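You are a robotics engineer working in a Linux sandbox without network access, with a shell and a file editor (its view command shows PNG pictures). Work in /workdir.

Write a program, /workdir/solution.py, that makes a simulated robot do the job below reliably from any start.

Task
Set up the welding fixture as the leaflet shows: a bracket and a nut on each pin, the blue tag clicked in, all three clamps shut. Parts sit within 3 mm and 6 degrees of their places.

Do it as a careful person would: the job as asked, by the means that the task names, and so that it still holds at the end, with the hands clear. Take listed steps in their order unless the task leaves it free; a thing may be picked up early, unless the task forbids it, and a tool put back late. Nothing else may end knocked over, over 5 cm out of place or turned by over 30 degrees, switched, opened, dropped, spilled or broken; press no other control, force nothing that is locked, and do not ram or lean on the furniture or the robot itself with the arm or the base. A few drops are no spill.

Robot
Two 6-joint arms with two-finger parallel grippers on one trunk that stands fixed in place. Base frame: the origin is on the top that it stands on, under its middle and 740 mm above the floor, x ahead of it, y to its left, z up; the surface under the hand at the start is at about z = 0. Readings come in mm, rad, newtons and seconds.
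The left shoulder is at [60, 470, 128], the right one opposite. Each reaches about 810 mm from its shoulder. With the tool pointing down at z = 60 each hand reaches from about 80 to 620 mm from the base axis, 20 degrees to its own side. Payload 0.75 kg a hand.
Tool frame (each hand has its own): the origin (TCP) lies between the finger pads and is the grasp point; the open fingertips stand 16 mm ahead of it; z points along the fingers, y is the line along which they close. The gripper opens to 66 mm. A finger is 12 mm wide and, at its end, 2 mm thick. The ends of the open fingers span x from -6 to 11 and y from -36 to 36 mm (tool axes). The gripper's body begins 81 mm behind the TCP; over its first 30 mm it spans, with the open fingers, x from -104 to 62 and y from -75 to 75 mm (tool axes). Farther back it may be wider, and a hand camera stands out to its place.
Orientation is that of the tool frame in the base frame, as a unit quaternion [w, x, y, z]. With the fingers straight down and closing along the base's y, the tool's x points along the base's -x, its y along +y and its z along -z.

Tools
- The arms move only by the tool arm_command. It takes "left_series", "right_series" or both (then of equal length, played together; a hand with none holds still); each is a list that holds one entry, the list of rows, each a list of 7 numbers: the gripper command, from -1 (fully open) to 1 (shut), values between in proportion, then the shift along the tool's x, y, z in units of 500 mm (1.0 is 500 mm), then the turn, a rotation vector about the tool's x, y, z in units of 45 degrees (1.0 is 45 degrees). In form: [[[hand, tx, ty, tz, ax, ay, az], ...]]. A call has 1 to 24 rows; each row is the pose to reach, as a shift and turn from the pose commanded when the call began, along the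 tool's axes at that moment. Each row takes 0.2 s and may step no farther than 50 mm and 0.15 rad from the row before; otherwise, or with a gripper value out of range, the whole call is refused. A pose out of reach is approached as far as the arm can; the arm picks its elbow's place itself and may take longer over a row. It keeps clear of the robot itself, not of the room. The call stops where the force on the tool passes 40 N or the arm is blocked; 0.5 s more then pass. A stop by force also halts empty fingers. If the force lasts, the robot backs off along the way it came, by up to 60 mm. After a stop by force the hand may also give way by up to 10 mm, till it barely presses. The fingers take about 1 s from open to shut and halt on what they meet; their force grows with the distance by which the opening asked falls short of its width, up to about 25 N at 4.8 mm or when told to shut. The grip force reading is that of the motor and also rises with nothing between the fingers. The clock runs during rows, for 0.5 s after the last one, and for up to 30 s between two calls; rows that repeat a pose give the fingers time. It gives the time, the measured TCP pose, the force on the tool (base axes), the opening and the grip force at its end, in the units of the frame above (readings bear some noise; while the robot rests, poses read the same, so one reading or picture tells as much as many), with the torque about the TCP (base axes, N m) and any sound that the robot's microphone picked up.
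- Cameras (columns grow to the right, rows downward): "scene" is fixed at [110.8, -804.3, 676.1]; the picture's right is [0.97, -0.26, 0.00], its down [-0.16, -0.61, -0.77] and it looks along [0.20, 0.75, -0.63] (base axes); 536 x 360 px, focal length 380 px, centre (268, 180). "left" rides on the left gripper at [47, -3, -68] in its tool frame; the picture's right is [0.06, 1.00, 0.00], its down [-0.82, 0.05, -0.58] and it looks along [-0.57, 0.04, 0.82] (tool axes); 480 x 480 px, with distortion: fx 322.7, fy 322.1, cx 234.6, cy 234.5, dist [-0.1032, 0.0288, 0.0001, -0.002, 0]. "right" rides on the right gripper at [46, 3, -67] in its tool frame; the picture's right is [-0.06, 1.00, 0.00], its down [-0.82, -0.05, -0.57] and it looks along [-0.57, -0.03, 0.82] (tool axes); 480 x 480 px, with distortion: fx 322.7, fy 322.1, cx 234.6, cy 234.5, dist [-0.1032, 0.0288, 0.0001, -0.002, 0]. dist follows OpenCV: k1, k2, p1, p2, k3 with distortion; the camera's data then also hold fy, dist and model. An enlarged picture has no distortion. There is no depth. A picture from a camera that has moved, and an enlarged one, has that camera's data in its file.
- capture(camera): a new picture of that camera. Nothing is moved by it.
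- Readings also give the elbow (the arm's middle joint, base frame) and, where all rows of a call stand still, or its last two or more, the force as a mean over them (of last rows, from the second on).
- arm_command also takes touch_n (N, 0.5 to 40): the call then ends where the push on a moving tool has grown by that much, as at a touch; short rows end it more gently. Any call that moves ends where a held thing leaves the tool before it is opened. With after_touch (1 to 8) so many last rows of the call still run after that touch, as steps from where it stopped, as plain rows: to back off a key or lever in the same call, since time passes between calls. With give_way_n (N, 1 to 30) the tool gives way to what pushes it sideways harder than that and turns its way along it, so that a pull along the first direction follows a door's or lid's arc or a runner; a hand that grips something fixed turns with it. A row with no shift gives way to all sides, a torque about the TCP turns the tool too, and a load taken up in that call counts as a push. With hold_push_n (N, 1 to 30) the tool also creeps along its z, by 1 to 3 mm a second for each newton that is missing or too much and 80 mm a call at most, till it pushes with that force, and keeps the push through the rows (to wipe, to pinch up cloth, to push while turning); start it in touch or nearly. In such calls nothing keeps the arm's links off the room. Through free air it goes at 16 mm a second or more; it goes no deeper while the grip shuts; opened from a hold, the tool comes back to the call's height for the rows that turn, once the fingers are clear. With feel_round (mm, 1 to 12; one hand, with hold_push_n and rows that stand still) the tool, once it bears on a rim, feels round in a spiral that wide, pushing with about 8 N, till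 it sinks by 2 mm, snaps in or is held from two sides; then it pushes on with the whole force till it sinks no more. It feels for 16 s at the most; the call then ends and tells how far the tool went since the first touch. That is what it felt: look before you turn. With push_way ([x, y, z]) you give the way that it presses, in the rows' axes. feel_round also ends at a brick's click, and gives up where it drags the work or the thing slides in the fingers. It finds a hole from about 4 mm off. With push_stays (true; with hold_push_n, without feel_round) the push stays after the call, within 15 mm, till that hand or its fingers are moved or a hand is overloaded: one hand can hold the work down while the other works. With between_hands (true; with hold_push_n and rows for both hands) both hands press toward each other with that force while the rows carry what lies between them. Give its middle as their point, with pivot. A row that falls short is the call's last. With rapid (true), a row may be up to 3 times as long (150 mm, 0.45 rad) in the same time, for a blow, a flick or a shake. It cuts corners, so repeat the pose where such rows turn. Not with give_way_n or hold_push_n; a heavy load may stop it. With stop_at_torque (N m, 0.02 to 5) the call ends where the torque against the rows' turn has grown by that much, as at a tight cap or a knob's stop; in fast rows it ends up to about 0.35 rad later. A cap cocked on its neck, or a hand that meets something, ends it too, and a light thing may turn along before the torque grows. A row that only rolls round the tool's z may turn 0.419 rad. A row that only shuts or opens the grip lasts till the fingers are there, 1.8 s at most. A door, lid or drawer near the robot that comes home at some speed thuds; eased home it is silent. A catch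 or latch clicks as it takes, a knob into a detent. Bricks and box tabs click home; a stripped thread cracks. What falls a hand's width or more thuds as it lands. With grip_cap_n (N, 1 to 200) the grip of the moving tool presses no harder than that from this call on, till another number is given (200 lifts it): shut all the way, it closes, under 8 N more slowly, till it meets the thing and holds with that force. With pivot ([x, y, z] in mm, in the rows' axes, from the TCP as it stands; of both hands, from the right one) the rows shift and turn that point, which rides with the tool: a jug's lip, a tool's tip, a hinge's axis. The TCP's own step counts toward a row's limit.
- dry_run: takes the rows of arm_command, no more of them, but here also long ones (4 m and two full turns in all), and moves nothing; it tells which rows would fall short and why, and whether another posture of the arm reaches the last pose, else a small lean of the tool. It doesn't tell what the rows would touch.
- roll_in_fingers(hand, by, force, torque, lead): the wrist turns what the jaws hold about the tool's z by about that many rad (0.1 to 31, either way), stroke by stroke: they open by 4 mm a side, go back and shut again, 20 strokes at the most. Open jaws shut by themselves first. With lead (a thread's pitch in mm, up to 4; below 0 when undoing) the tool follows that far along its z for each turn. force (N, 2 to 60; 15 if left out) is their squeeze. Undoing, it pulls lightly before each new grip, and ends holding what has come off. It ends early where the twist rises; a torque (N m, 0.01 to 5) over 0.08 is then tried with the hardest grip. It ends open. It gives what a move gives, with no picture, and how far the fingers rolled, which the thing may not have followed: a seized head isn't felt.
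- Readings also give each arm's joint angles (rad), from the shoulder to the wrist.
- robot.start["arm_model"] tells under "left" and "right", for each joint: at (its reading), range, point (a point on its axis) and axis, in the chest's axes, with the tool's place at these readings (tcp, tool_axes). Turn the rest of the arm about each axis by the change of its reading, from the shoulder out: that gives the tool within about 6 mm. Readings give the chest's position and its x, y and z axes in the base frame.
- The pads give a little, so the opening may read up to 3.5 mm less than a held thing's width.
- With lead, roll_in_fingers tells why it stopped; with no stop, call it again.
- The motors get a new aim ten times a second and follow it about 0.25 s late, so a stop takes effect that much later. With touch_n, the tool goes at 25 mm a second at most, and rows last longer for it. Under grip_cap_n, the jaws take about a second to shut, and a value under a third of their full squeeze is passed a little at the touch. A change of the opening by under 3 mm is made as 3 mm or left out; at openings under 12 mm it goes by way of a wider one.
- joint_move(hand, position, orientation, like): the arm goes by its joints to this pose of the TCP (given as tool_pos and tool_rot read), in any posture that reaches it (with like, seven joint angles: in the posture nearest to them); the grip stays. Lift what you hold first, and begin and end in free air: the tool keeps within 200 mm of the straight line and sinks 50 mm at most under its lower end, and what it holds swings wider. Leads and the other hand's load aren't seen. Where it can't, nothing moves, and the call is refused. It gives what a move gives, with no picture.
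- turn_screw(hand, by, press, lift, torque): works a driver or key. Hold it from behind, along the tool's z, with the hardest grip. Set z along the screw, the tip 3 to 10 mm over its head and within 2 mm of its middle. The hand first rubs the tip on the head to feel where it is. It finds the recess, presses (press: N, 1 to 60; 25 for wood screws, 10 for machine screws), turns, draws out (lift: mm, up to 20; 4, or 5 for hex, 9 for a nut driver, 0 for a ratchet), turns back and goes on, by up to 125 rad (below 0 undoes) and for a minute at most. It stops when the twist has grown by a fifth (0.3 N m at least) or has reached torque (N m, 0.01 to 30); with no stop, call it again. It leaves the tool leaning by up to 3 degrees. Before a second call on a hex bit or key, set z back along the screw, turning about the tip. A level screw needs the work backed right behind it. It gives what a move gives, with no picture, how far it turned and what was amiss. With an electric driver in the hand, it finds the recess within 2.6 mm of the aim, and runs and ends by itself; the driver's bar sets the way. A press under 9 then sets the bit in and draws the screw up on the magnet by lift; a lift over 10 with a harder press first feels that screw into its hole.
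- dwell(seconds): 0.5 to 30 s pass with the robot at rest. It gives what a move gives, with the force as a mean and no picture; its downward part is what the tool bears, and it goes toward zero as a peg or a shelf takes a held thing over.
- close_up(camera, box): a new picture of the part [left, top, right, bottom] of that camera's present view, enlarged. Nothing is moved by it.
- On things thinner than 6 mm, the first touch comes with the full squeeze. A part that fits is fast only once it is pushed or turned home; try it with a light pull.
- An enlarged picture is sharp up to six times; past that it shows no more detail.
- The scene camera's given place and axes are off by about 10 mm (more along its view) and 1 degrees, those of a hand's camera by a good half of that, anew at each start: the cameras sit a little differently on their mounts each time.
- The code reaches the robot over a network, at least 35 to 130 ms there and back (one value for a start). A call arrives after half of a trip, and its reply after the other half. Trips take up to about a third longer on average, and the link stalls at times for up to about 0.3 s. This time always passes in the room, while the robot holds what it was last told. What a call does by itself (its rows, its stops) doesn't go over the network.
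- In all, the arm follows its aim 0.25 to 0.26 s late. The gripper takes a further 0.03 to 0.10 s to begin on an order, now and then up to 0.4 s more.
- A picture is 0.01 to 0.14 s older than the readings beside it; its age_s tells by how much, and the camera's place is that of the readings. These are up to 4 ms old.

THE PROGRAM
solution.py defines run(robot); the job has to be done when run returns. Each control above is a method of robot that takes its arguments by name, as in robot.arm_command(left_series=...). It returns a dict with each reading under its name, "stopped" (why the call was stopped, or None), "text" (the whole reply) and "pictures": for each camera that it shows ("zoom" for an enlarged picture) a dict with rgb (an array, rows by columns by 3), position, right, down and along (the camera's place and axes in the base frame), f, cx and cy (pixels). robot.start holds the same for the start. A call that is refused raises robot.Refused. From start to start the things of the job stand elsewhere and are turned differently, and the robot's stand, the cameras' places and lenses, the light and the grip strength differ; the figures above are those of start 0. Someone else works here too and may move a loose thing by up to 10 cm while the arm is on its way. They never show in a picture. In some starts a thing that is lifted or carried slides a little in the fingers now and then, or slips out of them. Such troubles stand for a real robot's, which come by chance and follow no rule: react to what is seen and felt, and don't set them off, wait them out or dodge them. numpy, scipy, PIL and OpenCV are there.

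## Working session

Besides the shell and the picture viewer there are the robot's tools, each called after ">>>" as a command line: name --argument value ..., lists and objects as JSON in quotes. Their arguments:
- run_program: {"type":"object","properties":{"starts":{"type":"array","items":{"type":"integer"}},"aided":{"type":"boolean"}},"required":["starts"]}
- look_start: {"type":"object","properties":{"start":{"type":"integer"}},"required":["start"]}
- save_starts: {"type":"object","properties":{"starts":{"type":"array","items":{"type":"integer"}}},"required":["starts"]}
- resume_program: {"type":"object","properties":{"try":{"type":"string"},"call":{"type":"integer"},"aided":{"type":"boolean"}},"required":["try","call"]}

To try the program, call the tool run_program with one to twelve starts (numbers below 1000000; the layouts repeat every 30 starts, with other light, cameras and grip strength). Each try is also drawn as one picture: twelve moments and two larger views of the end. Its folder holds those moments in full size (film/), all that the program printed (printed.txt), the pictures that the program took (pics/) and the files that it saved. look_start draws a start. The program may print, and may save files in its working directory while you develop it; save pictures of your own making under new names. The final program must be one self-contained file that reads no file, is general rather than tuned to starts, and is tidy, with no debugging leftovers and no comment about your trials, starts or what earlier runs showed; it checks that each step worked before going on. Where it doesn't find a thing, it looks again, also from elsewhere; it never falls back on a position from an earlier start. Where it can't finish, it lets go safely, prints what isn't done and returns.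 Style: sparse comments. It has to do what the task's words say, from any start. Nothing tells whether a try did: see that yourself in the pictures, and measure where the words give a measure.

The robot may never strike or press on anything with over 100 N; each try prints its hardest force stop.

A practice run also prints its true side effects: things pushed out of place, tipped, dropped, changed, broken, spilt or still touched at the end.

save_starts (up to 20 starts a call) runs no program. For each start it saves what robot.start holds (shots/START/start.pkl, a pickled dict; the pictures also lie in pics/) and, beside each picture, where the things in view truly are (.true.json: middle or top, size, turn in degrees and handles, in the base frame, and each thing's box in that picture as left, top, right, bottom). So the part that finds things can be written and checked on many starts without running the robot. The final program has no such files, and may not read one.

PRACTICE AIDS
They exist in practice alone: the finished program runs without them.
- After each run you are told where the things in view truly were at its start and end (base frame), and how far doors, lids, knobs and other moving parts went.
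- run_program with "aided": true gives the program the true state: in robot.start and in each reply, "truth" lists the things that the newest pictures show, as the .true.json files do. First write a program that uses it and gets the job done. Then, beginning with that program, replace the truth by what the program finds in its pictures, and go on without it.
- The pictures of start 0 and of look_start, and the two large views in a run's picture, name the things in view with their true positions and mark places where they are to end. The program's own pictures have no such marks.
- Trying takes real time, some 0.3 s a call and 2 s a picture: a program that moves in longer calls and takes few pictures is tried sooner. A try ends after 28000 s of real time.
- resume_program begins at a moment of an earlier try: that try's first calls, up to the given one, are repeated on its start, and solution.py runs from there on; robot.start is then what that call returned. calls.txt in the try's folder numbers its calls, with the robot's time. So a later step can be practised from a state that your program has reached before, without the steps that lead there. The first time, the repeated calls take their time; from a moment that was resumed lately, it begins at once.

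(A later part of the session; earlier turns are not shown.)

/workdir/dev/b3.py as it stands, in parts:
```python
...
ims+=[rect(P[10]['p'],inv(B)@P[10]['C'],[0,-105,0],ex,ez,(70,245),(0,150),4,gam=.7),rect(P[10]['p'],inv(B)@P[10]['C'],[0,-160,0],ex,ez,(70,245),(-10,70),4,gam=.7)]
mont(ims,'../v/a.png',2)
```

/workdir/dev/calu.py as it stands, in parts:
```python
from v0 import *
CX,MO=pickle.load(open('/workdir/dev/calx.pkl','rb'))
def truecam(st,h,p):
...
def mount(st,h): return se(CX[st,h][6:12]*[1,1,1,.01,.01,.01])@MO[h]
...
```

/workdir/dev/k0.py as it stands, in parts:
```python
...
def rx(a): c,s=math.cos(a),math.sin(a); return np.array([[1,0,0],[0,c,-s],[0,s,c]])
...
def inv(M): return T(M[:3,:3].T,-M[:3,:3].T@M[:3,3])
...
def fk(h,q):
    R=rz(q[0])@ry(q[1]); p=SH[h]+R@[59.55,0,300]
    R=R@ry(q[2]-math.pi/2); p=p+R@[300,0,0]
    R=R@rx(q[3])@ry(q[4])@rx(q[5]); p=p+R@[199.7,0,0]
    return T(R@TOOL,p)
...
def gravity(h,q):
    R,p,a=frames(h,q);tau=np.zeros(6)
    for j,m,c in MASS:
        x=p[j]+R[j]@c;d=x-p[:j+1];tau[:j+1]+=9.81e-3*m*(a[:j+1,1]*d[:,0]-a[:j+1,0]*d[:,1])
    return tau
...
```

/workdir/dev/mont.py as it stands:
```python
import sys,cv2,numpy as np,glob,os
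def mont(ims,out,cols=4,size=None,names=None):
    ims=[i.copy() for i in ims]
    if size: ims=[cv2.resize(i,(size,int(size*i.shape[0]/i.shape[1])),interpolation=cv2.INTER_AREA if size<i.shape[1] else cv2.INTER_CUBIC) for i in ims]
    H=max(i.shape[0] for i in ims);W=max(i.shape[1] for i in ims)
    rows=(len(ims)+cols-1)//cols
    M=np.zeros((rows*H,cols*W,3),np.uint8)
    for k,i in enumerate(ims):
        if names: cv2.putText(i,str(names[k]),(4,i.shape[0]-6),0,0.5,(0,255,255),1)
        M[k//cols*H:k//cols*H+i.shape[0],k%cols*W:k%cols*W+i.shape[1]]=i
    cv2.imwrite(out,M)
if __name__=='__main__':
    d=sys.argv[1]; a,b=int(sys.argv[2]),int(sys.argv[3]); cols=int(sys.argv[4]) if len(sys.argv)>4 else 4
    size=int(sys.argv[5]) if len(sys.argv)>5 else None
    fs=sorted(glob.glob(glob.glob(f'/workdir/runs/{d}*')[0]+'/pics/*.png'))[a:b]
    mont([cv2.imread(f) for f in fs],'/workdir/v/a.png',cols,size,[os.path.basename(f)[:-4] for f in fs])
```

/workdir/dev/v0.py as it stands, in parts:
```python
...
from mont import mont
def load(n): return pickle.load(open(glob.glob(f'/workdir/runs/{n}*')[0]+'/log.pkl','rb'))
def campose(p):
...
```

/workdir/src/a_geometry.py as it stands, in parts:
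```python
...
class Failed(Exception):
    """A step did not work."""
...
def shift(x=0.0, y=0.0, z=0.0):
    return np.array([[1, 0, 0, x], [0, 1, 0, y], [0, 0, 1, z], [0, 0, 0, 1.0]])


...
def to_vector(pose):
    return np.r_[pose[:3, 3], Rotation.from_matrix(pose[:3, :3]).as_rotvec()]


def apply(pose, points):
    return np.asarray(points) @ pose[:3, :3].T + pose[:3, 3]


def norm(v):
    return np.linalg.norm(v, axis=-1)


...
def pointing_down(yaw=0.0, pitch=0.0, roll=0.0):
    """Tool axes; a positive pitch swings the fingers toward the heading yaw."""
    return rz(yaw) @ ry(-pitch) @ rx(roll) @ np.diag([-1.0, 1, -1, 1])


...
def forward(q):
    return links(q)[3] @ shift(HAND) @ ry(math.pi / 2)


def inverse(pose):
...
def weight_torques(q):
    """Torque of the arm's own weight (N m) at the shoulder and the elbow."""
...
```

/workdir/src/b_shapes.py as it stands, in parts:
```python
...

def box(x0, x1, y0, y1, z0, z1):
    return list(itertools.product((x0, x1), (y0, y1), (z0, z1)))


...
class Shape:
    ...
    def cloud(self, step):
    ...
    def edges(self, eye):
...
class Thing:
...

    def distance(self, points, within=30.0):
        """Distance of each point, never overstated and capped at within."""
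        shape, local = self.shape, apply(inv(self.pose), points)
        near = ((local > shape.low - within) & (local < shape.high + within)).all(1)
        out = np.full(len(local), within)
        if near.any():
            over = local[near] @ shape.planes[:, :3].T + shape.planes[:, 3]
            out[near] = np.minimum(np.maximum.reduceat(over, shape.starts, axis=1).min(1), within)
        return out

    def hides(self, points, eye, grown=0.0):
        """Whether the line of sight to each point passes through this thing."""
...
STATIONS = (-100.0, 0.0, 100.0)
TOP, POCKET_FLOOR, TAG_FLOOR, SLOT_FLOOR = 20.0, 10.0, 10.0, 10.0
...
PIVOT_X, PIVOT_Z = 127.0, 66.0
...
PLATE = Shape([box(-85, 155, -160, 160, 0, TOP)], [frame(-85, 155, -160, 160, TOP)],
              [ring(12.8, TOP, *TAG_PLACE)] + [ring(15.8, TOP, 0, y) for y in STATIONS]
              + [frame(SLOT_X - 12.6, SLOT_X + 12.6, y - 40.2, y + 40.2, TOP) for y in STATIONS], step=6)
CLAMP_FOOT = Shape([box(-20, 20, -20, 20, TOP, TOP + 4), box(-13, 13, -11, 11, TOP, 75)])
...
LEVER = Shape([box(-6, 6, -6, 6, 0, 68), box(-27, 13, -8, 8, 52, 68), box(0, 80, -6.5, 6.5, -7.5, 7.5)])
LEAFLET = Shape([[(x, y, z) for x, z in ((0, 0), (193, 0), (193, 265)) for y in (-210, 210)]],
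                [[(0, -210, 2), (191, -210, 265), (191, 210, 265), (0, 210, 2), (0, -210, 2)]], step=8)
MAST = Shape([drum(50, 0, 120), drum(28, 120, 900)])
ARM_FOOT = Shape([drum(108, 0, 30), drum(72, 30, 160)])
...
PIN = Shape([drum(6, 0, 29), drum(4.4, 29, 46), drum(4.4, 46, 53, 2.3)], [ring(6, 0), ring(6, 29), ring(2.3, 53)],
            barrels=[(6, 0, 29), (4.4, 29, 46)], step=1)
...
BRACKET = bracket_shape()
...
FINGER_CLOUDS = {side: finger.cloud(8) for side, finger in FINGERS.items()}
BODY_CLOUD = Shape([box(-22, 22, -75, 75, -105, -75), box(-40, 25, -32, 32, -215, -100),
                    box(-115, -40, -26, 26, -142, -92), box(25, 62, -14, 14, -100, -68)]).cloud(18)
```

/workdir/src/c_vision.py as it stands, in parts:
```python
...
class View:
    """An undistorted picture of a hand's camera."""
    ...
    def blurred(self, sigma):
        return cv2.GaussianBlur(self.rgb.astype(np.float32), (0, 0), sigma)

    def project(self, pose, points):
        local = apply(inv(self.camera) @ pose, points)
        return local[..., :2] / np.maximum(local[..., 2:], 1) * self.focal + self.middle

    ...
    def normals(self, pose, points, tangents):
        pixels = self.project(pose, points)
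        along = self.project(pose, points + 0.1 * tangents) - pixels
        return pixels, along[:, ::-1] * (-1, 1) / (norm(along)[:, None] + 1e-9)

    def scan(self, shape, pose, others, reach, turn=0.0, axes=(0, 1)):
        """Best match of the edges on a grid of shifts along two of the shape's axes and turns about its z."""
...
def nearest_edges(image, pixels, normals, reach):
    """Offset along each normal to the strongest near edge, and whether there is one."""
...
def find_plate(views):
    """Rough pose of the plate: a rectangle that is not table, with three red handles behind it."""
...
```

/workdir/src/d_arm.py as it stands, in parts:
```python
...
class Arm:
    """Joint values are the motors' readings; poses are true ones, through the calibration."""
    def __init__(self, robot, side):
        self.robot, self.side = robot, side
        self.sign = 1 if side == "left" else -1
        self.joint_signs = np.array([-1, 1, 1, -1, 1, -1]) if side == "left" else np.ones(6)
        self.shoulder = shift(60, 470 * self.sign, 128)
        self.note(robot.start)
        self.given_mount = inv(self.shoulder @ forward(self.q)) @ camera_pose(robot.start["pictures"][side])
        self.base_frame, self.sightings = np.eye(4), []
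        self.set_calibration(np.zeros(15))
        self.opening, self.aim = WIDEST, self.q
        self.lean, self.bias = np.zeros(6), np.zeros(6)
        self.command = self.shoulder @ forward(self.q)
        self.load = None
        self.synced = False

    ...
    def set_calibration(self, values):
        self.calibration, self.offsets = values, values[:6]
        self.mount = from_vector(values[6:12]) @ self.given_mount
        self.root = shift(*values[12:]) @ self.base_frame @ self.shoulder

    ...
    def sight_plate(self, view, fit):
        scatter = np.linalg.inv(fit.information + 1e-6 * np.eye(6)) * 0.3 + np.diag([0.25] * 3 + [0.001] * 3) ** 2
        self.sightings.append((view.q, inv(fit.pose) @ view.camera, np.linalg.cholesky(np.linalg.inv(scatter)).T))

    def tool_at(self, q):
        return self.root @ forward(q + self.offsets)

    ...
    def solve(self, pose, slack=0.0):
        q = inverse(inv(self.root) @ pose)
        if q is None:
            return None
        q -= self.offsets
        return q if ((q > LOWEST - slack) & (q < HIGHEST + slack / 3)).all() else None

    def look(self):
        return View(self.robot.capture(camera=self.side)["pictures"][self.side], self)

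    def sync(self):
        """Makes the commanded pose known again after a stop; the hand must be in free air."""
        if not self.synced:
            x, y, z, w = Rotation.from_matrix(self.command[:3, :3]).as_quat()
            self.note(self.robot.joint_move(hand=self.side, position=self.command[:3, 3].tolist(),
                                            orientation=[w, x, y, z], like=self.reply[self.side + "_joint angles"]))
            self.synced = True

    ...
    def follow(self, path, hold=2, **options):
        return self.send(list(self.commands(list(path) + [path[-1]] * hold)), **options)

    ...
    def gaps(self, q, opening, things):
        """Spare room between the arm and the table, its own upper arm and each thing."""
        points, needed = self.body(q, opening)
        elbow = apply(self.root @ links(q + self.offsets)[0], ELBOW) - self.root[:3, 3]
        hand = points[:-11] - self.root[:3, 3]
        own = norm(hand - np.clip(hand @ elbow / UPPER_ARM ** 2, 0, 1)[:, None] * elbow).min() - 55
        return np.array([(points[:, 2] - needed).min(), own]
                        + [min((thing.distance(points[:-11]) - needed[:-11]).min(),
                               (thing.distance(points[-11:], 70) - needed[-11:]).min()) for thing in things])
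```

```bash
cd /workdir/src; python3 - <<'E'
s=open('b_shapes.py').read()
s=s.replace('''    def distance(self, points, within=30.0):
        """Distance of each point, never overstated and capped at within."""
        shape, local = self.shape, apply(inv(self.pose), points)
        near = ((local > shape.low - within) & (local < shape.high + within)).all(1)
        out = np.full(len(local), within)
        if near.any():
            over = local[near] @ shape.planes[:, :3].T + shape.planes[:, 3]
            out[near] = np.minimum(np.maximum.reduceat(over, shape.starts, axis=1).min(1), within)
        return out
''','''    def gap(self, points, needed=0.0):
        """Least room that the points have beyond what they need, never overstated and ROOMY at most."""
        shape, local = self.shape, apply(inv(self.pose), points)
        needed = np.broadcast_to(needed, len(local))
        near = np.maximum(shape.low - local, local - shape.high).max(1) < needed + ROOMY
        if not near.any():
            return ROOMY
        over = local[near] @ shape.planes[:, :3].T + shape.planes[:, 3]
        return min(ROOMY, (np.maximum.reduceat(over, shape.starts, axis=1).min(1) - needed[near]).min())
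''').replace('''def box(x0''','''ROOMY = 20.0


def box(x0''',1)
open('b_shapes.py','w').write(s)
s=open('d_arm.py').read()
s=s.replace('''        return np.array([(points[:, 2] - needed).min(), own]
                        + [min((thing.distance(points[:-11]) - needed[:-11]).min(),
                               (thing.distance(points[-11:], 70) - needed[-11:]).min()) for thing in things])
''','''        return np.array([(points[:, 2] - needed).min(), own] + [thing.gap(points, needed) for thing in things])
''')
open('d_arm.py','w').write(s)
E
cat > e_cell.py <<'E'
# ---------------------------------------------------------------- the work cell

def reach_cost(q):
    """Grows as the arm nears its full stretch or a joint's end."""
    return (np.clip(1 - np.minimum(q - LOWEST, HIGHEST - q) / 0.3, 0, 1) ** 2).sum()


class Cell:
    """Both arms, what stands around them, and the ways between."""

    def __init__(self, robot):
        self.arms = [Arm(robot, "right"), Arm(robot, "left")]
        self.fixed, self.loose, self.levers = [], [], []
        self.plate = Thing(PLATE, np.eye(4))
        self.active = None
        self.chance = np.random.default_rng(0)

    def things(self, *without):
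        held = [arm.load.part for arm in self.arms if arm.load]
        return [thing for thing in self.fixed + self.loose if thing not in without and thing not in held]

    def room(self, arm, q, things):
        least = arm.gaps(q, max(arm.opening, arm.width), things).min()
        if arm.load:
            points = apply(arm.tool_at(q) @ arm.load.seat, arm.load.part.kind.cloud)
            least = min([least, points[:, 2].min()] + [thing.gap(points) for thing in things])
        return least

    def sweep(self, arm, corners):
        """Joint values, one for each row, along straight legs in joint space."""
        dense = np.concatenate([np.linspace(a, b, 13)[1:] for a, b in zip(corners, corners[1:])])
        dense = np.r_[[corners[0]], dense]
        poses = [forward(q) for q in dense]
        moves = np.array([to_vector(inv(a) @ b) for a, b in zip(poses, poses[1:])])
        stride = 22 if arm.load else 32
        along = np.r_[0, np.cumsum(np.maximum(norm(moves[:, :3]) / stride, norm(moves[:, 3:]) / 0.125) + 1e-6)]
        steps = np.full(math.ceil(along[-1]) + 2, 1.0)
        steps[[0, -2, -1]] = 0.5, 0.6, 0.3
        at = np.cumsum(steps) / steps.sum() * along[-1]
        return np.array([np.interp(at, along, column) for column in dense.T]).T

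    def route(self, arm, goal):
        """A free way to the goal: straight if it can be, else up and over, else round by chance points."""
        things, start = self.things(), arm.aim
        ends = [(arm.tool_at(q)[:3, 3], self.room(arm, q, things)) for q in (start, goal)]

        def free(path, wanted):
            for q in sorted(path, key=lambda _: self.chance.random()):
                at = arm.tool_at(q)[:3, 3]
                if self.room(arm, q, things) < min([wanted] + [room - 2 + norm(at - end) / 8 for end, room in ends]):
                    return False
            return True

        def raised(q, move):
            pose = shift(*move) @ arm.tool_at(q)
            toward = arm.root[:2, 3] - pose[:2, 3]
            for back in range(0, 200, 20):
                found = arm.solve(shift(*toward / norm(toward) * back) @ pose)
                if found is not None:
                    return found
            return q

        ways = [[]] + [[raised(q, (0, 0, max(height - at[2], 0))) for q, (at, _) in zip((start, goal), ends)]
                       for height in (110, 140, 180, 220, 260)]
        for attempt in range(300):
            vias = ways[attempt] if attempt < len(ways) else [
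                raised(q, self.chance.uniform((-120, -120, 0), (120, 120, 200))) for q in (start, goal)]
            path = self.sweep(arm, [start, *vias, goal])
            halves = (path + np.r_[[start], path[:-1]]) / 2
            if free(np.r_[path, halves], 18 if attempt < 100 else 8):
                return path
        raise Failed("no free way")

    def travel(self, arm, goal):
        if self.active not in (None, arm):
            self.park(self.active)
        self.active = arm
        path = self.route(arm, goal)
        arm.bias *= 0.5
        stop = arm.follow(path)
        if stop:
            raise Failed(stop)
        arm.sync()

    def park(self, arm):
        self.travel(arm, inverse(shift(210, -20 * arm.sign, 150) @ pointing_down()))
        self.active = None

    def viewpoint(self, arm, point, distance, turn, roll=0.0):
        """Joint values from which the camera has the point a little above the middle of its picture."""
        pose = turn @ rx(roll)
        pose[:3, 3] = point - apply(pose, arm.mount[:3, 3] + distance * np.array([-0.42, 0, 0.91]))
        return arm.solve(pose)

    def look_at(self, arm, point, distance, side=None, without=()):
        """Takes a picture of the point from as steep a free place as the arm reaches, if wanted from one side."""
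        things, options = self.things(*without), []
        for yaw, pitch in itertools.product(np.arange(24) * math.pi / 12, (-0.45, -0.3, -0.15, 0, 0.15, 0.3)):
            q = self.viewpoint(arm, point, distance, pointing_down(yaw, pitch))
            if q is not None:
                cost = 4 * (pitch + 0.45) ** 2 + reach_cost(q) + 0.1 * abs(q - arm.aim).max()
                if side is not None:
                    cost = 4 * pitch ** 2 + reach_cost(q) - math.cos(yaw - side)
                options.append((cost, q))
        for _, q in sorted(options, key=lambda option: option[0]):
            eye = (arm.tool_at(q) @ arm.mount)[:3, 3]
            if self.room(arm, q, self.things()) >= 15 and not any(t.hides([point], eye)[0] for t in things):
                self.travel(arm, q)
                return arm.look()
        return None

    def find_fixture(self):
        """Finds the plate, and by looking at it calibrates both arms."""
        for arm in self.arms[::-1]:
            arm.sync()
            self.park(arm)
        for pitch in (-0.1, 0.2):
            views = []
            for arm in self.arms:
                for x, y, yaw in ((250, 200, 0.5), (240, 130, 1.1)):
                    self.travel(arm, arm.solve(shift(x, y * arm.sign, 300) @ pointing_down(-yaw * arm.sign, pitch)))
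                    views.append(arm.look())
            self.set_base(inv(find_plate(views)))
            if all(self.calibrate(arm) for arm in self.arms[::-1]):
                return
            for arm in self.arms:
                arm.base_frame, arm.sightings, self.fixed = np.eye(4), [], []
                arm.set_calibration(np.zeros(15))
        raise Failed("the fixture was not found")

    def set_base(self, base):
        self.levers = [Thing(LEVER, shift(PIVOT_X, y, PIVOT_Z)) for y in STATIONS]
        self.leaflet = Thing(LEAFLET, shift(PIVOT_X + 120))
        self.mast, self.feet = Thing(MAST, base), []
        for arm in self.arms:
            arm.base_frame = base
            arm.set_calibration(arm.calibration)
            self.feet.append(Thing(ARM_FOOT, shift(*arm.root[:2, 3])))
        self.fixed = ([self.plate, self.leaflet, self.mast] + self.feet + self.levers
                      + [Thing(CLAMP_FOOT, shift(PIVOT_X, y)) for y in STATIONS])

    def calibrate(self, arm):
        agreed, seen_from = 0, []
        for _ in range(24):
            options = []
            for _ in range(2000):
                x, y, distance, yaw, pitch, roll = self.chance.uniform(
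                    (-30, -100, 170, -math.pi, -0.45, -0.25), (50, 100, 330, math.pi, 0.4, 0.25))
                if agreed < 2:
                    x, y, distance, pitch = 20, y / 3, distance / 4 + 260, pitch / 2
                q = self.viewpoint(arm, np.array([x, y, TOP]), distance, pointing_down(yaw, pitch), roll)
                if q is not None and arm.tool_at(q)[2, 3] > (200 if agreed < 2 else 120) and reach_cost(q) < 0.5:
                    options.append(q)
                if len(options) == 25:
                    break
            options.sort(key=lambda q: -min([norm((q - p) * (2, 2, 1.5, 1.5, 1.5, 0.6)) for p in seen_from] or [0]))
            q = next((q for q in options if self.room(arm, q, self.things()) >= ROOMY
                      and self.room(arm, q, [Thing(t.shape, shift(z=30) @ t.pose) for t in self.fixed]) >= ROOMY), None)
            if q is None:
                continue
            seen_from.append(q)
            self.travel(arm, q)
            view, others = arm.look(), self.things(self.plate)
            pose = view.scan(PLATE, np.eye(4), others, *((48, 0.12) if agreed < 3 else (16, 0.04)))
            fit = view.fit(PLATE, pose, others, [20] * 3 + [0.1] * 3, ranges=(9, 7, 5, 4, 3, 2, 2))
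            if fit.count > 80 and fit.share > 0.7:
                arm.sight_plate(view, fit)
                agreed = arm.calibrate()
            if agreed >= 11:
                break
        self.feet[self.arms.index(arm)].pose = shift(*arm.root[:2, 3])
        self.mast.pose = shift(*np.mean([foot.pose[:2, 3] for foot in self.feet], 0))
        return agreed >= 7


E
cat > ../dev/build.py <<'E'
import glob,sys
src=''.join(open(f).read() for f in sorted(glob.glob('/workdir/src/[a-z]_*.py')))
open('/workdir/dev/core.py','w').write(src)
if len(sys.argv)>1 and sys.argv[1]=='final': open('/workdir/solution.py','w').write(src)
E
cat > ../dev/h.py <<'E'
# development harness: logging, replay, overlays
import sys,pickle,glob,time,copy,os
sys.path.insert(0,'/workdir/dev')
import core
from core import *
from mont import mont
np.set_printoptions(precision=2,suppress=True,linewidth=200)
class Log:
    def __init__(s,robot): s.r=robot; s.log=[('start',{},robot.start)]; s.start=robot.start; s.Refused=robot.Refused; s.n=0; s.views=[]
    def __getattr__(s,n):
        if n.startswith('__'): raise AttributeError(n)
        def f(**k):
            s.n+=1
            r=getattr(s.r,n)(**k); s.log.append((n,k,r)); return r
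        return f
    def __reduce__(s): return (type(None),())
    def save(s): pickle.dump(s.log,open('log.pkl','wb'))
class End(BaseException): pass
class Replay:
    class Refused(Exception): pass
    def __init__(s,run):
        s.log=pickle.load(open(rundir(run)+'/log.pkl','rb')); s.start=s.log[0][2]; s.n=0
    def __reduce__(s): return (type(None),())
    def __getattr__(s,n):
        if n.startswith('__'): raise AttributeError(n)
        def f(**k):
            s.n+=1
            if s.n>=len(s.log): raise End()
            if s.log[s.n][0]!=n: print('replay diverged at',s.n,n,s.log[s.n][0]); raise End()
            return s.log[s.n][2]
        return f
def rundir(run): return glob.glob(f'/workdir/runs/{run}')[0] if '_' in run else glob.glob(f'/workdir/runs/{run}*')[0]
def draw(view,items,scale=1,gam=.7,crop=None,others=()):
    im=((view.rgb[...,::-1]/255.)**gam*255).astype(np.uint8);o=np.zeros(2)
    if crop is not None:
        c,h=crop;o=np.clip(np.round(c).astype(int)-h,0,480-2*h);im=im[o[1]:o[1]+2*h,o[0]:o[0]+2*h]
    im=cv2.resize(im,None,fx=scale,fy=scale,interpolation=cv2.INTER_CUBIC)
    for shape,pose,col in items:
        if not shape.lines: continue
        P,_=view.edges(shape,pose,others)
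        for u in view.project(pose,P): cv2.circle(im,tuple(np.round(((u-o+.5)*scale-.5)*4).astype(int).tolist()),3,col,-1,cv2.LINE_AA,2)
    return im
E
cat > ../solution.py <<'E'
import sys; sys.path.insert(0,'/workdir/dev')
from h import *
def run(robot):
    R=Log(robot);V=[]
    f0=View.fit
    def fit(s,*a,**k):
        r=f0(s,*a,**k);print(s.arm.side[0],r.count,round(r.share,2),to_vector(r.pose)*[1,1,1,57,57,57]);return r
    View.fit=fit
    try:
        c=Cell(R);t=time.process_time();c.find_fixture();print('cpu',time.process_time()-t)
        for a,pts in zip(c.arms,([(100,-150),(150,-380),(330,-450),(330,-200),(520,-420),(520,-150)],[(520,200),(520,420),(330,400),(330,200),(130,330),(120,120)])):
            print(a.calibration*([57]*6+[1]*3+[57]*3+[1]*3))
            for p in pts:
                v=c.look_at(a,apply(shift(*a.calibration[12:14])@a.base_frame,(*p,0)),340)
                if v: V.append(v)
        pickle.dump((c,V),open('state.pkl','wb'))
    finally: R.save();View.fit=f0
E
cd ../dev; python3 build.py; time python3 -c "
from h import *
print(len(BODY_CLOUD),len(FINGER_CLOUDS[1]),len(BRACKET.planes),len(BRACKET.cloud(8)),len(PIN.planes))
import k0
q=np.array([.3,.4,1.2,.2,1.5,.5]);print(forward(q)-k0.fk('right',q),inverse(forward(q)),weight_torques(q),k0.gravity('right',q))"
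```

```text
263 192 224 454 54
[[   0.    0.    0.  -60.]
 [   0.    0.    0.  470.]
 [   0.    0.    0. -128.]
 [   0.    0.    0.    0.]] [0.3 0.4 1.2 0.2 1.5 0.5] [0.   8.   4.33 0.   0.   0.  ] [ 0.    8.    4.33 -0.14  0.18  0.03]
real	0m0.519s
user	0m0.581s
sys	0m0.049s
```

>>> run_program --starts '[27,0,23]'

```text
start 27: the program ran to its end; ended at 224 s after 105 calls; force stops 0; side effects: none; picture: runs/012_start27/film.png
truly, at the start (base frame, mm): copper electrode middle [497.0, -169.0, 15.0], turned -23.0 degrees; black locating pin middle [210.0, -275.0, 31.0], turned -106.0 degrees; white rest block middle [450.0, -333.0, 21.0], turned -4.0 degrees; bracket blank middle [107.0, 247.0, 17.0], turned 123.0 degrees; copper electrode middle [126.0, -161.0, 15.0], turned 119.0 degrees; white rest block middle [219.0, -522.0, 21.0], turned -106.0 degrees; bracket blank middle [332.0, 325.0, 17.0], turned -65.0 degrees; copper electrode middle [59.0, -260.0, 15.0], turned -59.0 degrees; white rest block middle [403.0, -467.0, 21.0], turned 47.0 degrees; bracket blank middle [510.0, 292.0, 17.0], turned 166.0 degrees; blue data tag middle [504.0, 84.0, 13.0], turned -132.0 degrees; pin and nut holder middle [273.0, -274.0, 13.0], turned -106.0 degrees; right red clamp middle [454.0, -100.0, 79.0], turned to 90.0 degrees (shut 0.0, open 90.0); middle red clamp middle [454.0, 0.0, 79.0], turned to 90.0 degrees (shut 0.0, open 90.0); left red clamp middle [454.0, 100.0, 79.0], turned to 90.0 degrees (shut 0.0, open 90.0); leaflet middle [643.0, 11.0, 133.0], turned -91.0 degrees
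truly, at the end (base frame, mm): black locating pin middle [210.0, -275.0, 31.0], turned -106.0 degrees; white rest block middle [450.0, -333.0, 21.0], turned -4.0 degrees; bracket blank middle [107.0, 247.0, 17.0], turned 123.0 degrees; copper electrode middle [126.0, -161.0, 15.0], turned 119.0 degrees; black locating pin middle [268.0, -291.0, 31.0], turned -106.0 degrees; white rest block middle [219.0, -522.0, 21.0], turned -106.0 degrees; bracket blank middle [332.0, 325.0, 17.0], turned -65.0 degrees; weld nut middle [278.0, -257.0, 24.0], turned -106.0 degrees; copper electrode middle [59.0, -260.0, 15.0], turned -59.0 degrees; black locating pin middle [326.0, -308.0, 31.0], turned -106.0 degrees; white rest block middle [403.0, -467.0, 21.0], turned 47.0 degrees; bracket blank middle [510.0, 292.0, 17.0], turned 166.0 degrees; weld nut middle [335.0, -273.0, 24.0], turned -106.0 degrees; pin and nut holder middle [273.0, -274.0, 13.0], turned -106.0 degrees; left red clamp middle [454.0, 100.0, 79.0], turned to 90.0 degrees (shut 0.0, open 90.0)
truly, parts that move: right red clamp turns from 0 (shut) to 90 (open) degrees: 90 at the start, 90 to 90 on the way, 90 at the end; middle red clamp turns from 0 (shut) to 90 (open) degrees: 90 at the start, 90 to 90 on the way, 90 at the end; left red clamp turns from 0 (shut) to 90 (open) degrees: 90 at the start, 90 to 90 on the way, 90 at the end
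l 283 0.97 [ 6.17 -2.42 -1.68 -1.7   2.49  0.95]
l 256 0.99 [-1.03 -4.27  0.14 -0.18 -0.52 -0.01]
l 251 1.0 [-1.14  1.14 -0.73  0.31 -0.3   0.15]
l 144 0.97 [ 1.04  0.43  1.04 -0.41 -0.17  0.08]
l 174 1.0 [ 0.25  0.14  0.68  0.01 -0.04  0.07]
l 206 0.91 [-0.86  0.11 -0.69  0.05  0.43  0.07]
l 165 0.94 [-0.5   0.18  0.06  0.08 -0.04  0.03]
l 151 1.0 [ 0.47  0.37  0.37 -0.21 -0.18  0.05]
l 166 0.91 [-0.22  0.01 -0.79  0.07 -0.11 -0.02]
l 182 0.98 [ 0.29  0.29  0.79  0.15 -0.37  0.07]
l 126 0.96 [ 0.11  0.45  1.86  0.96 -0.16 -0.05]
l 222 1.0 [ 0.07 -0.08 -0.14 -0.02 -0.1  -0.04]
r 206 0.63 [2.22 1.88 9.14 0.31 6.19 2.58]
r 298 0.98 [10.72 -5.55  7.62 -0.55  2.49  2.35]
r 270 0.91 [-0.16 -0.6  -1.55 -0.03  0.78  0.24]
r 191 0.97 [-4.31 -0.7   0.34  0.36  0.18  0.42]
r 307 0.84 [-0.16 -6.39 -1.29 -0.5   0.07  0.06]
r 182 0.95 [-0.95  0.82  0.61  0.49  0.18  0.04]
r 175 0.9 [ 0.07 -0.57  0.69  0.02  0.26  0.03]
r 178 0.93 [ 0.03 -1.27 -0.84 -0.19  0.88  0.07]
r 296 0.91 [-1.07 -2.87 -2.65 -0.18  0.34  0.11]
r 256 0.89 [ 0.23  0.84  1.94 -0.22  0.24 -0.03]
r 194 0.94 [-0.41 -1.05 -0.39  0.27  0.37 -0.1 ]
r 291 0.88 [-0.1   0.43 -0.35 -0.14  0.02  0.04]
r 205 0.97 [ 0.42 -0.04 -0.92  0.23 -0.06  0.1 ]
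r 235 0.87 [ 0.57  0.17  0.84 -0.03  0.58 -0.03]
r 233 0.85 [-0.52  1.17  0.09  0.04 -0.1   0.18]
r 252 0.89 [-0.07 -0.35  0.17  0.14  0.45  0.01]
cpu 10.6960502
[ -1.68   0.63  -0.08  -2.25  -1.93   0.23   0.57  -2.87  10.57   0.12  -0.27   0.01 -43.47   4.03   3.72]
[-3.03 -0.02  0.23  2.98  0.43 -1.44  3.12 -4.94 -0.79 -0.06 -0.33 -0.09  1.13 -0.08  2.51]

start 0: the program ran to its end; ended at 215 s after 94 calls; force stops 0; side effects: none; picture: runs/012_start0/film.png
truly, at the start (base frame, mm): copper electrode middle [330.0, -324.0, 15.0], turned 168.0 degrees; black locating pin middle [260.0, -212.0, 31.0], turned -85.0 degrees; white rest block middle [130.0, -66.0, 21.0], turned 174.0 degrees; weld nut middle [257.0, -176.0, 24.0], turned -85.0 degrees; copper electrode middle [506.0, -18.0, 15.0], turned -39.0 degrees; black locating pin middle [320.0, -206.0, 31.0], turned -85.0 degrees; white rest block middle [172.0, -178.0, 21.0], turned -83.0 degrees; bracket blank middle [349.0, 367.0, 17.0], turned -105.0 degrees; weld nut middle [316.0, -170.0, 24.0], turned -85.0 degrees; copper electrode middle [240.0, -444.0, 15.0], turned -102.0 degrees; black locating pin middle [380.0, -200.0, 31.0], turned -85.0 degrees; white rest block middle [484.0, -268.0, 21.0], turned 106.0 degrees; bracket blank middle [473.0, 296.0, 17.0], turned 103.0 degrees; weld nut middle [376.0, -165.0, 24.0], turned -85.0 degrees; blue data tag middle [442.0, -185.0, 13.0], turned 43.0 degrees; middle red clamp middle [454.0, 50.0, 79.0], turned to 90.0 degrees (shut 0.0, open 90.0)
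truly, at the end (base frame, mm): copper electrode middle [330.0, -324.0, 15.0], turned 168.0 degrees; black locating pin middle [260.0, -212.0, 31.0], turned -85.0 degrees; white rest block middle [130.0, -66.0, 21.0], turned 174.0 degrees; bracket blank middle [65.0, 281.0, 17.0], turned -5.0 degrees; weld nut middle [257.0, -176.0, 24.0], turned -85.0 degrees; copper electrode middle [506.0, -18.0, 15.0], turned -39.0 degrees; black locating pin middle [320.0, -206.0, 31.0], turned -85.0 degrees; white rest block middle [172.0, -178.0, 21.0], turned -83.0 degrees; bracket blank middle [349.0, 367.0, 17.0], turned -105.0 degrees; weld nut middle [316.0, -170.0, 24.0], turned -85.0 degrees; copper electrode middle [240.0, -444.0, 15.0], turned -102.0 degrees; black locating pin middle [380.0, -200.0, 31.0], turned -85.0 degrees; white rest block middle [484.0, -268.0, 21.0], turned 106.0 degrees; bracket blank middle [473.0, 296.0, 17.0], turned 103.0 degrees; weld nut middle [376.0, -165.0, 24.0], turned -85.0 degrees; pin and nut holder middle [318.0, -188.0, 13.0], turned -85.0 degrees
truly, parts that move: middle red clamp turns from 0 (shut) to 90 (open) degrees: 90 at the start, 90 to 90 on the way, 90 at the end; right red clamp turns from 0 (shut) to 90 (open) degrees: 90 at the start, 90 to 90 on the way, 90 at the end; left red clamp turns from 0 (shut) to 90 (open) degrees: 90 at the start, 90 to 90 on the way, 90 at the end
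l 255 0.95 [-3.69  6.04 -4.58  0.28 -1.46 -2.81]
l 246 0.97 [11.25 -2.18 -0.3   0.1   0.43 -0.04]
l 190 0.89 [ 0.52  0.45 -0.16  0.08  0.12  0.08]
l 69 1.0 [-0.73  1.37  0.2  -0.01 -0.53 -0.06]
l 115 0.81 [ 0.29  1.35 -0.16 -0.14 -0.12 -0.01]
l 259 0.89 [-0.75  0.12 -0.71 -0.01  0.28 -0.09]
l 209 0.89 [ 1.04 -0.24  0.4   0.04  0.31  0.01]
l 242 0.99 [-0.16  0.02  0.33  0.22 -0.24 -0.04]
l 228 0.98 [ 0.44 -0.4  -2.17  0.04 -0.19 -0.03]
l 230 0.95 [ 0.79  0.33  1.42  0.37 -0.1  -0.05]
l 237 0.95 [ 0.53 -0.11  0.17 -0.11 -0.11  0.04]
l 232 0.98 [ 0.38 -0.55 -0.08 -0.02 -0.27 -0.1 ]
r 279 0.87 [  8.01 -16.95 -21.81  -1.43  -0.09  -4.72]
r 272 0.88 [-11.77  14.47   2.84  -0.51  -0.17  -0.36]
r 284 0.85 [2.45 1.38 1.66 0.04 0.87 0.32]
r 150 0.95 [ 1.55 -0.89  1.14  0.12 -0.23  0.09]
r 231 0.9 [-1.1  -0.18 -0.47 -0.35 -0.01  0.13]
r 268 0.88 [ 0.85 -0.01 -1.62  0.02 -0.22 -0.07]
r 195 0.93 [-0.23  0.01  0.4   0.06  0.11 -0.08]
r 224 0.96 [ 0.6  -0.44 -1.2   0.01 -0.44  0.13]
r 210 0.96 [ 0.31 -0.02 -0.16  0.03 -0.12 -0.01]
r 137 1.0 [-0.01 -0.29  0.95  0.46 -0.47  0.07]
r 306 0.91 [-0.32  0.22 -0.32  0.06 -0.11  0.04]
cpu 8.720282056
[  1.8   -0.25   0.16   1.09  -1.67  -2.8    7.28   5.59 -13.46   0.37   0.25  -0.18  19.58 -10.22   3.16]
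[ 2.23 -0.02 -0.43 -1.13  0.59 -0.76 -7.06 -3.76  0.15 -0.12  0.21 -0.05 -9.38 -6.53  1.19]

start 23: the program ran to its end; ended at 229 s after 97 calls; force stops 0; side effects: none; picture: runs/012_start23/film.png
truly, at the start (base frame, mm): copper electrode middle [172.0, -385.0, 15.0], turned -90.0 degrees; white rest block middle [42.0, -326.0, 21.0], turned -139.0 degrees; bracket blank middle [194.0, 298.0, 17.0], turned 115.0 degrees; copper electrode middle [370.0, -88.0, 15.0], turned 102.0 degrees; black locating pin middle [299.0, -259.0, 31.0], turned -80.0 degrees; white rest block middle [230.0, -526.0, 21.0], turned 85.0 degrees; bracket blank middle [0.0, 186.0, 17.0], turned -139.0 degrees; copper electrode middle [-23.0, -111.0, 15.0], turned 37.0 degrees; white rest block middle [276.0, -338.0, 21.0], turned 10.0 degrees; bracket blank middle [439.0, 355.0, 17.0], turned 44.0 degrees; blue data tag middle [377.0, -359.0, 13.0], turned 71.0 degrees; pin and nut holder middle [296.0, -241.0, 13.0], turned -80.0 degrees; right red clamp middle [354.0, -100.0, 79.0], turned to 90.0 degrees (shut 0.0, open 90.0); left red clamp middle [354.0, 100.0, 79.0], turned to 90.0 degrees (shut 0.0, open 90.0); leaflet middle [525.0, -86.0, 133.0], turned -87.0 degrees
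truly, at the end (base frame, mm): copper electrode middle [172.0, -385.0, 15.0], turned -90.0 degrees; black locating pin middle [240.0, -269.0, 31.0], turned -80.0 degrees; white rest block middle [42.0, -326.0, 21.0], turned -139.0 degrees; bracket blank middle [194.0, 298.0, 17.0], turned 115.0 degrees; weld nut middle [234.0, -234.0, 24.0], turned -80.0 degrees; black locating pin middle [299.0, -259.0, 31.0], turned -80.0 degrees; white rest block middle [230.0, -526.0, 21.0], turned 85.0 degrees; bracket blank middle [0.0, 186.0, 17.0], turned -139.0 degrees; weld nut middle [293.0, -224.0, 24.0], turned -80.0 degrees; copper electrode middle [-23.0, -111.0, 15.0], turned 37.0 degrees; black locating pin middle [358.0, -249.0, 31.0], turned -80.0 degrees; white rest block middle [276.0, -338.0, 21.0], turned 10.0 degrees; bracket blank middle [439.0, 355.0, 17.0], turned 44.0 degrees; weld nut middle [352.0, -213.0, 24.0], turned -80.0 degrees; blue data tag middle [377.0, -359.0, 13.0], turned 71.0 degrees; left red clamp middle [354.0, 100.0, 79.0], turned to 90.0 degrees (shut 0.0, open 90.0)
truly, parts that move: right red clamp turns from 0 (shut) to 90 (open) degrees: 90 at the start, 90 to 90 on the way, 90 at the end; left red clamp turns from 0 (shut) to 90 (open) degrees: 90 at the start, 90 to 90 on the way, 90 at the end; middle red clamp turns from 0 (shut) to 90 (open) degrees: 90 at the start, 90 to 90 on the way, 90 at the end
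l 246 0.98 [-7.99  0.05 11.26 -0.95  1.92 -4.58]
l 268 0.97 [  2.36 -15.34   0.64  -1.09   0.29   0.02]
l 243 1.0 [-2.19 -0.31 -3.5  -0.06 -0.36 -0.08]
l 144 0.94 [-1.99 -1.23  0.41  0.12  0.39  0.05]
l 135 0.98 [-0.87 -0.32  0.74 -0.1   0.12 -0.1 ]
l 186 0.96 [0.74 0.9  0.34 0.21 0.94 0.01]
l 253 0.95 [-0.12  0.27  0.06  0.06  0.27  0.07]
l 273 1.0 [-1.09  0.48 -0.88 -0.02  0.33 -0.02]
l 144 0.9 [ 0.46 -0.23  0.5   0.11  0.29 -0.12]
l 154 0.9 [-0.22 -0.01  0.42 -0.2   0.24 -0.  ]
l 164 0.98 [ 0.54 -0.26 -0.37 -0.1  -0.08 -0.01]
l 206 0.87 [ 0.48 -0.17  0.65 -0.02  0.24  0.05]
r 290 0.87 [ 0.02  9.65 -4.41  1.85 -1.33 -0.55]
r 260 0.9 [12.    2.54  0.63 -0.81 -1.46  0.09]
r 305 0.96 [ 1.3   1.66  1.19  0.38 -0.62 -0.17]
r 161 0.63 [-0.61  0.09  0.69 -0.94 -0.09  1.04]
r 269 0.81 [ 0.24  1.04  0.58 -0.14  0.   -0.1 ]
r 156 0.92 [ 0.24 -0.06  0.25  0.15 -0.05 -0.03]
r 128 0.89 [-0.03 -0.59  0.28 -0.1   0.01 -0.03]
r 170 0.96 [-0.31 -0.36 -0.19 -0.13  0.34 -0.02]
r 235 0.9 [ 0.18 -0.28  0.11 -0.31  1.04 -0.02]
r 244 0.94 [ 0.44 -0.05 -0.39 -0.01 -0.03  0.05]
r 170 0.92 [-0.02  0.34 -0.69  0.22  0.2  -0.04]
r 290 0.92 [-0.2  -0.54 -1.17  0.23  0.06 -0.06]
r 158 0.85 [ 0.3  -0.02 -0.66  0.21 -0.17  0.14]
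cpu 10.967910845
[ 3.57 -0.04  0.2   0.65  1.37  3.2   4.38  1.58 -2.57 -0.16  0.32  0.2  33.8  -8.43  2.42]
[  3.42   0.14   0.55   2.24   0.09  -1.02  -5.78  -3.36   8.75   0.15  -0.48  -0.06 -34.1   -7.5    3.03]
```

```bash
cd /workdir/dev; cat > c1.py <<'E'
from h import *
out=[]
for run in ('012_start27','012_start0','012_start23'):
    c,V=pickle.load(open(rundir(run)+'/state.pkl','rb'))
    log=pickle.load(open(rundir(run)+'/log.pkl','rb'))
    caps=[(k['camera'],r['pictures'][k['camera']]) for n,k,r in log if n=='capture'][4:-len(V)]
    for h,p in caps:
        a=c.arms[h=='left'];v=View(p,a);o=c.things(c.plate)
        f=v.fit(PLATE,np.eye(4),o,[.5]*3+[.002]*3,ranges=(3,2,2))
        P,Tn=v.edges(PLATE,f.pose,o);px,n=v.normals(f.pose,P,Tn);off,ok=nearest_edges(v.blurred(.7),px,n,2.5)
        out_dir=np.cross(Tn,[0,0,1]);k=((v.project(f.pose,P+out_dir)-px)*n).sum(1)
        sight=v.eye-P;face=(sight*out_dir).sum(1)/norm(sight)
        out.append(np.c_[P[:,:2],Tn[:,:2],off/k,face,off*np.sign(k),np.full(len(P),h=='left')][ok])
        print(run[-2:],h[0],f.count,round(f.share,2),to_vector(f.pose)*[1,1,1,57,57,57],v.eye.round())
    if run=='012_start0': mont([draw(v,[]) for v in V],'../v/a.png',4,400)
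D=np.concatenate(out);x,y,tx,ty,d,face,dp,left=D.T
G={'front':x<-84.9,'back':x>154.9,'right':y<-159.9,'left':y>159.9}
for ys in STATIONS:
    s=(abs(y-ys)<41)&(abs(x-SLOT_X)<13)
    G.update({f'slot{ys} x0':s&(ty<-.9),f'slot{ys} x1':s&(ty>.9),f'slot{ys} y0':s&(tx>.9),f'slot{ys} y1':s&(tx<-.9)})
for k,m in G.items():
    print(k,[f'{np.median(d[m&q]):.2f}({(m&q).sum()})' if (m&q).sum()>3 else '-' for q in(face<-.4,(face>-.4)&(face<0),(face>0)&(face<.4),face>.4)])
for cx,cy in [TAG_PLACE]+[(0,y) for y in STATIONS]:
    m=np.hypot(x-cx,y-cy)<17;A=np.c_[ty,-tx,np.ones(len(x))][m];w=np.ones(m.sum())
    for i in range(10):
        s=np.linalg.lstsq(A*w[:,None],d[m]*w,rcond=None)[0];w=1/np.sqrt(1+((A@s-d[m])/.2)**2)
    print(cx,cy,s,m.sum())
E
python3 c1.py
```

```text
27 l 281 0.99 [-0.17  0.05 -0.1   0.01 -0.01 -0.02] [-88. 119. 331.]
27 l 260 1.0 [-0.4  -0.43 -0.21  0.07  0.04 -0.04] [136. 114. 275.]
27 l 244 0.99 [ 0.32 -0.2  -0.28 -0.03 -0.   -0.01] [-85. 244. 232.]
27 l 145 0.97 [ 0.18 -0.16  0.46 -0.02 -0.01 -0.  ] [ 35. -18. 285.]
27 l 175 1.0 [-0.01  0.06  0.17  0.02 -0.03  0.03] [ 84. 181. 235.]
27 l 205 0.93 [ 0.07 -0.07 -0.06 -0.03  0.05  0.03] [ 26. -74. 285.]
27 l 168 0.93 [-0.03  0.15  0.07  0.02 -0.01  0.01] [-156.   43.  221.]
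27 l 152 1.0 [ 0.17  0.2   0.13 -0.01 -0.02  0.02] [-17.  86. 298.]
27 l 166 0.92 [-0.17 -0.09 -0.38  0.   -0.02 -0.02] [-137.  -39.  234.]
27 l 183 0.94 [ 0.25  0.34  0.71  0.03 -0.08  0.03] [ 18.  34. 235.]
27 l 126 0.9 [-0.15  0.38  0.15  0.13 -0.02  0.04] [ 38.   7. 207.]
27 l 222 1.0 [ 0.03 -0.03 -0.05 -0.   -0.03 -0.02] [-61. 145. 206.]
27 r 248 0.87 [ 0.22 -0.45 -0.07  0.03 -0.02 -0.01] [  87. -191.  268.]
27 r 302 1.0 [ 0.13  0.12  0.06 -0.01  0.   -0.04] [-101.   73.  321.]
27 r 293 0.91 [ 0.49  0.32 -0.18  0.1   0.05  0.01] [-129. -120.  284.]
27 r 194 0.97 [-0.12  0.63  0.68  0.1   0.15  0.04] [ 26. -15. 230.]
27 r 307 0.81 [-0.61 -1.27 -0.66 -0.    0.1  -0.04] [   0. -327.  233.]
27 r 181 0.94 [-0.16  0.18  0.21  0.12  0.08  0.02] [ 90.   7. 212.]
27 r 176 0.9 [ 0.43  0.01  0.49  0.13  0.06 -0.03] [-40. -38. 232.]
27 r 178 0.85 [-0.01 -0.3   0.36 -0.01  0.08  0.02] [ 59. -80. 275.]
27 r 296 0.84 [-0.33 -0.28 -0.71 -0.03  0.05  0.04] [ 132. -285.  247.]
27 r 255 0.9 [-0.04  0.31  1.16 -0.07  0.02  0.01] [  -0. -122.  320.]
27 r 214 0.94 [-0.34 -0.63 -0.14  0.06  0.1  -0.08] [ 85.   4. 282.]
27 r 294 0.87 [-0.17 -0.08 -0.3  -0.06 -0.    0.01] [-143. -254.  238.]
27 r 206 0.95 [ 0.22  0.03 -0.6   0.07 -0.    0.05] [-76. -35. 228.]
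27 r 232 0.84 [ 0.4   0.34  0.52 -0.02  0.06 -0.02] [   1. -193.  245.]
27 r 232 0.85 [-0.5   0.83  0.1   0.01 -0.07  0.1 ] [ -93. -163.  162.]
27 r 252 0.9 [-0.01 -0.25 -0.11  0.02  0.07  0.  ] [  -7. -134.  265.]
t0 l 250 0.97 [-0.23 -0.07  0.03  0.01 -0.07 -0.04] [-60.  79. 309.]
t0 l 244 1.0 [-0.03 -0.11 -0.11  0.02 -0.   -0.01] [161. 144. 271.]
t0 l 191 0.88 [-0.08  0.23  0.1   0.07 -0.02  0.02] [-18. -75. 250.]
t0 l 69 1.0 [ 0.   -0.02  0.09  0.02 -0.04  0.03] [ -0. 128. 198.]
t0 l 117 0.8 [ 0.05  0.24  0.02  0.   -0.03  0.05] [-74. -17. 199.]
t0 l 258 0.93 [-0.27  0.21 -0.48 -0.02  0.07 -0.02] [-207.  131.  238.]
t0 l 207 0.87 [-0.   -0.17  0.12 -0.03  0.07  0.01] [ 29. -78. 277.]
t0 l 242 0.98 [-0.07 -0.    0.29  0.04 -0.05 -0.04] [ 12.  88. 330.]
t0 l 227 0.93 [-0.47  0.   -1.02  0.05 -0.   -0.03] [-214.  -69.  244.]
t0 l 230 0.97 [0.42 0.03 0.68 0.15 0.02 0.01] [ 57. 156. 288.]
t0 l 236 0.94 [ 0.29 -0.01  0.12 -0.01 -0.02  0.04] [ 10. -23. 282.]
t0 l 231 0.98 [ 0.22 -0.28  0.03 -0.   -0.06 -0.07] [-60. 203. 204.]
t0 r 264 0.95 [-0.23  0.18 -0.23  0.01 -0.05  0.03] [-131.  -69.  320.]
t0 r 278 0.87 [-0.07  0.38  0.06  0.04 -0.08 -0.  ] [  95. -156.  323.]
t0 r 281 0.84 [ 0.23 -0.04  0.42 -0.03  0.01 -0.01] [ -22. -267.  220.]
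t0 r 152 0.93 [ 0.16 -0.32  0.55 -0.06 -0.08  0.01] [ 35.   7. 224.]
t0 r 224 0.92 [ 0.   -0.04  0.03 -0.02  0.    0.01] [  9. -84. 299.]
t0 r 269 0.87 [-0.09 -0.06 -0.44 -0.05 -0.   -0.03] [-184. -178.  246.]
t0 r 194 0.91 [-0.07  0.03  0.28  0.02  0.04 -0.06] [  -2. -129.  246.]
t0 r 223 0.93 [ 0.01 -0.03 -0.53 -0.02 -0.09  0.01] [-139.   10.  239.]
t0 r 209 0.96 [ 0.09 -0.   -0.08 -0.02 -0.02 -0.02] [ -1.  13. 233.]
t0 r 138 0.95 [ 0.08 -0.27  0.32  0.05 -0.11  0.01] [  2.   4. 212.]
t0 r 305 0.91 [-0.1   0.08 -0.15  0.02 -0.03  0.03] [ 116. -287.  270.]
23 l 241 0.99 [ 0.27  0.11  0.1  -0.03  0.02  0.03] [-16. 111. 285.]
23 l 265 0.97 [ 0.37  0.49 -0.49 -0.02  0.07  0.05] [121.   0. 329.]
23 l 239 1.0 [-0.25 -0.38 -0.44 -0.08 -0.   -0.04] [-72. 256. 223.]
23 l 146 0.92 [-0.25 -0.41  0.26  0.01  0.11 -0.06] [-127.   68.  177.]
23 l 134 0.97 [-0.44 -0.35  0.25 -0.01  0.01 -0.05] [ 23.  82. 217.]
23 l 182 0.92 [ 0.35  0.52  0.27  0.02  0.11 -0.  ] [ 50.  68. 308.]
23 l 246 0.97 [ 0.    0.36 -0.18  0.03  0.06  0.05] [ 33.  14. 320.]
23 l 269 1.0 [-0.43  0.62 -0.49  0.01  0.11  0.03] [122. 215. 247.]
23 l 138 0.88 [ 0.01 -0.05  0.16  0.03  0.06 -0.05] [ 77. -14. 239.]
23 l 146 0.9 [-0.4   0.01  0.19 -0.05  0.07 -0.02] [ -1.  30. 207.]
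23 l 164 0.98 [ 0.22 -0.12 -0.24 -0.05  0.01 -0.01] [-64. -18. 204.]
23 l 202 0.91 [ 0.27 -0.17  0.38  0.02  0.05  0.03] [  5. -61. 241.]
23 r 283 0.86 [ 0.01 -0.04 -0.31  0.02 -0.01 -0.01] [ 117. -145.  304.]
23 r 228 0.91 [-0.04  0.18 -0.09  0.01  0.06 -0.  ] [-119. -124.  277.]
23 r 289 0.99 [ 0.08  0.12  0.25 -0.02  0.   -0.  ] [-20.  96. 343.]
23 r 155 0.85 [-0.39  0.09  0.11 -0.04 -0.13  0.01] [  96. -129.  198.]
23 r 264 0.79 [-0.13  0.11  0.12 -0.07  0.04 -0.04] [ -25. -233.  201.]
23 r 156 0.93 [ 0.15 -0.13  0.31  0.06  0.   -0.03] [  2. -60. 224.]
23 r 130 0.89 [-0.09 -0.15  0.24  0.    0.02 -0.01] [-79.  23. 186.]
23 r 164 0.96 [-0.3  -0.15  0.08 -0.01  0.05 -0.02] [ 38. -48. 305.]
23 r 229 0.82 [ 0.28 -0.27  0.29 -0.05  0.08 -0.03] [  42. -171.  313.]
23 r 239 0.93 [ 0.12 -0.05 -0.11 -0.01 -0.    0.03] [  2. -50. 309.]
23 r 166 0.93 [ 0.12  0.26 -0.18  0.04  0.05  0.  ] [110. -14. 232.]
23 r 285 0.91 [-0.04 -0.4  -0.7   0.05 -0.01 -0.03] [ 181. -107.  298.]
23 r 158 0.85 [ 0.2   0.13 -0.22  0.06  0.    0.05] [-18. -92. 227.]
front ['0.12(910)', '0.04(1209)', '-0.04(441)', '-0.09(80)']
back ['0.05(824)', '-0.21(325)', '-0.17(56)', '-']
right ['-0.03(711)', '-0.03(480)', '0.01(164)', '0.03(138)']
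left ['0.02(1036)', '0.06(379)', '0.03(123)', '-0.11(15)']
slot-100.0 x0 ['-', '-0.05(313)', '-', '-']
slot-100.0 x1 ['-0.09(421)', '0.18(613)', '-', '-']
slot-100.0 y0 ['0.02(176)', '0.13(62)', '-', '-']
slot-100.0 y1 ['-0.30(72)', '-0.13(96)', '-', '-']
slot0.0 x0 ['-', '-0.06(378)', '-', '-']
slot0.0 x1 ['-0.08(632)', '0.14(682)', '-', '-']
slot0.0 y0 ['0.06(96)', '0.13(159)', '-', '-']
slot0.0 y1 ['-0.62(187)', '-0.06(146)', '-', '-']
slot100.0 x0 ['-', '-0.01(253)', '-', '-']
slot100.0 x1 ['-0.09(509)', '0.05(542)', '-', '-']
slot100.0 y0 ['0.10(40)', '0.29(72)', '-', '-']
slot100.0 y1 ['0.43(197)', '-0.10(86)', '-', '-']
-62.0 -50.0 [ 0.02 -0.16 -0.16] 714
0 -100.0 [-0.1  -0.06 -0.09] 862
0 0.0 [-0.12 -0.1  -0.09] 1180
0 100.0 [-0.08 -0.23 -0.11] 955
```

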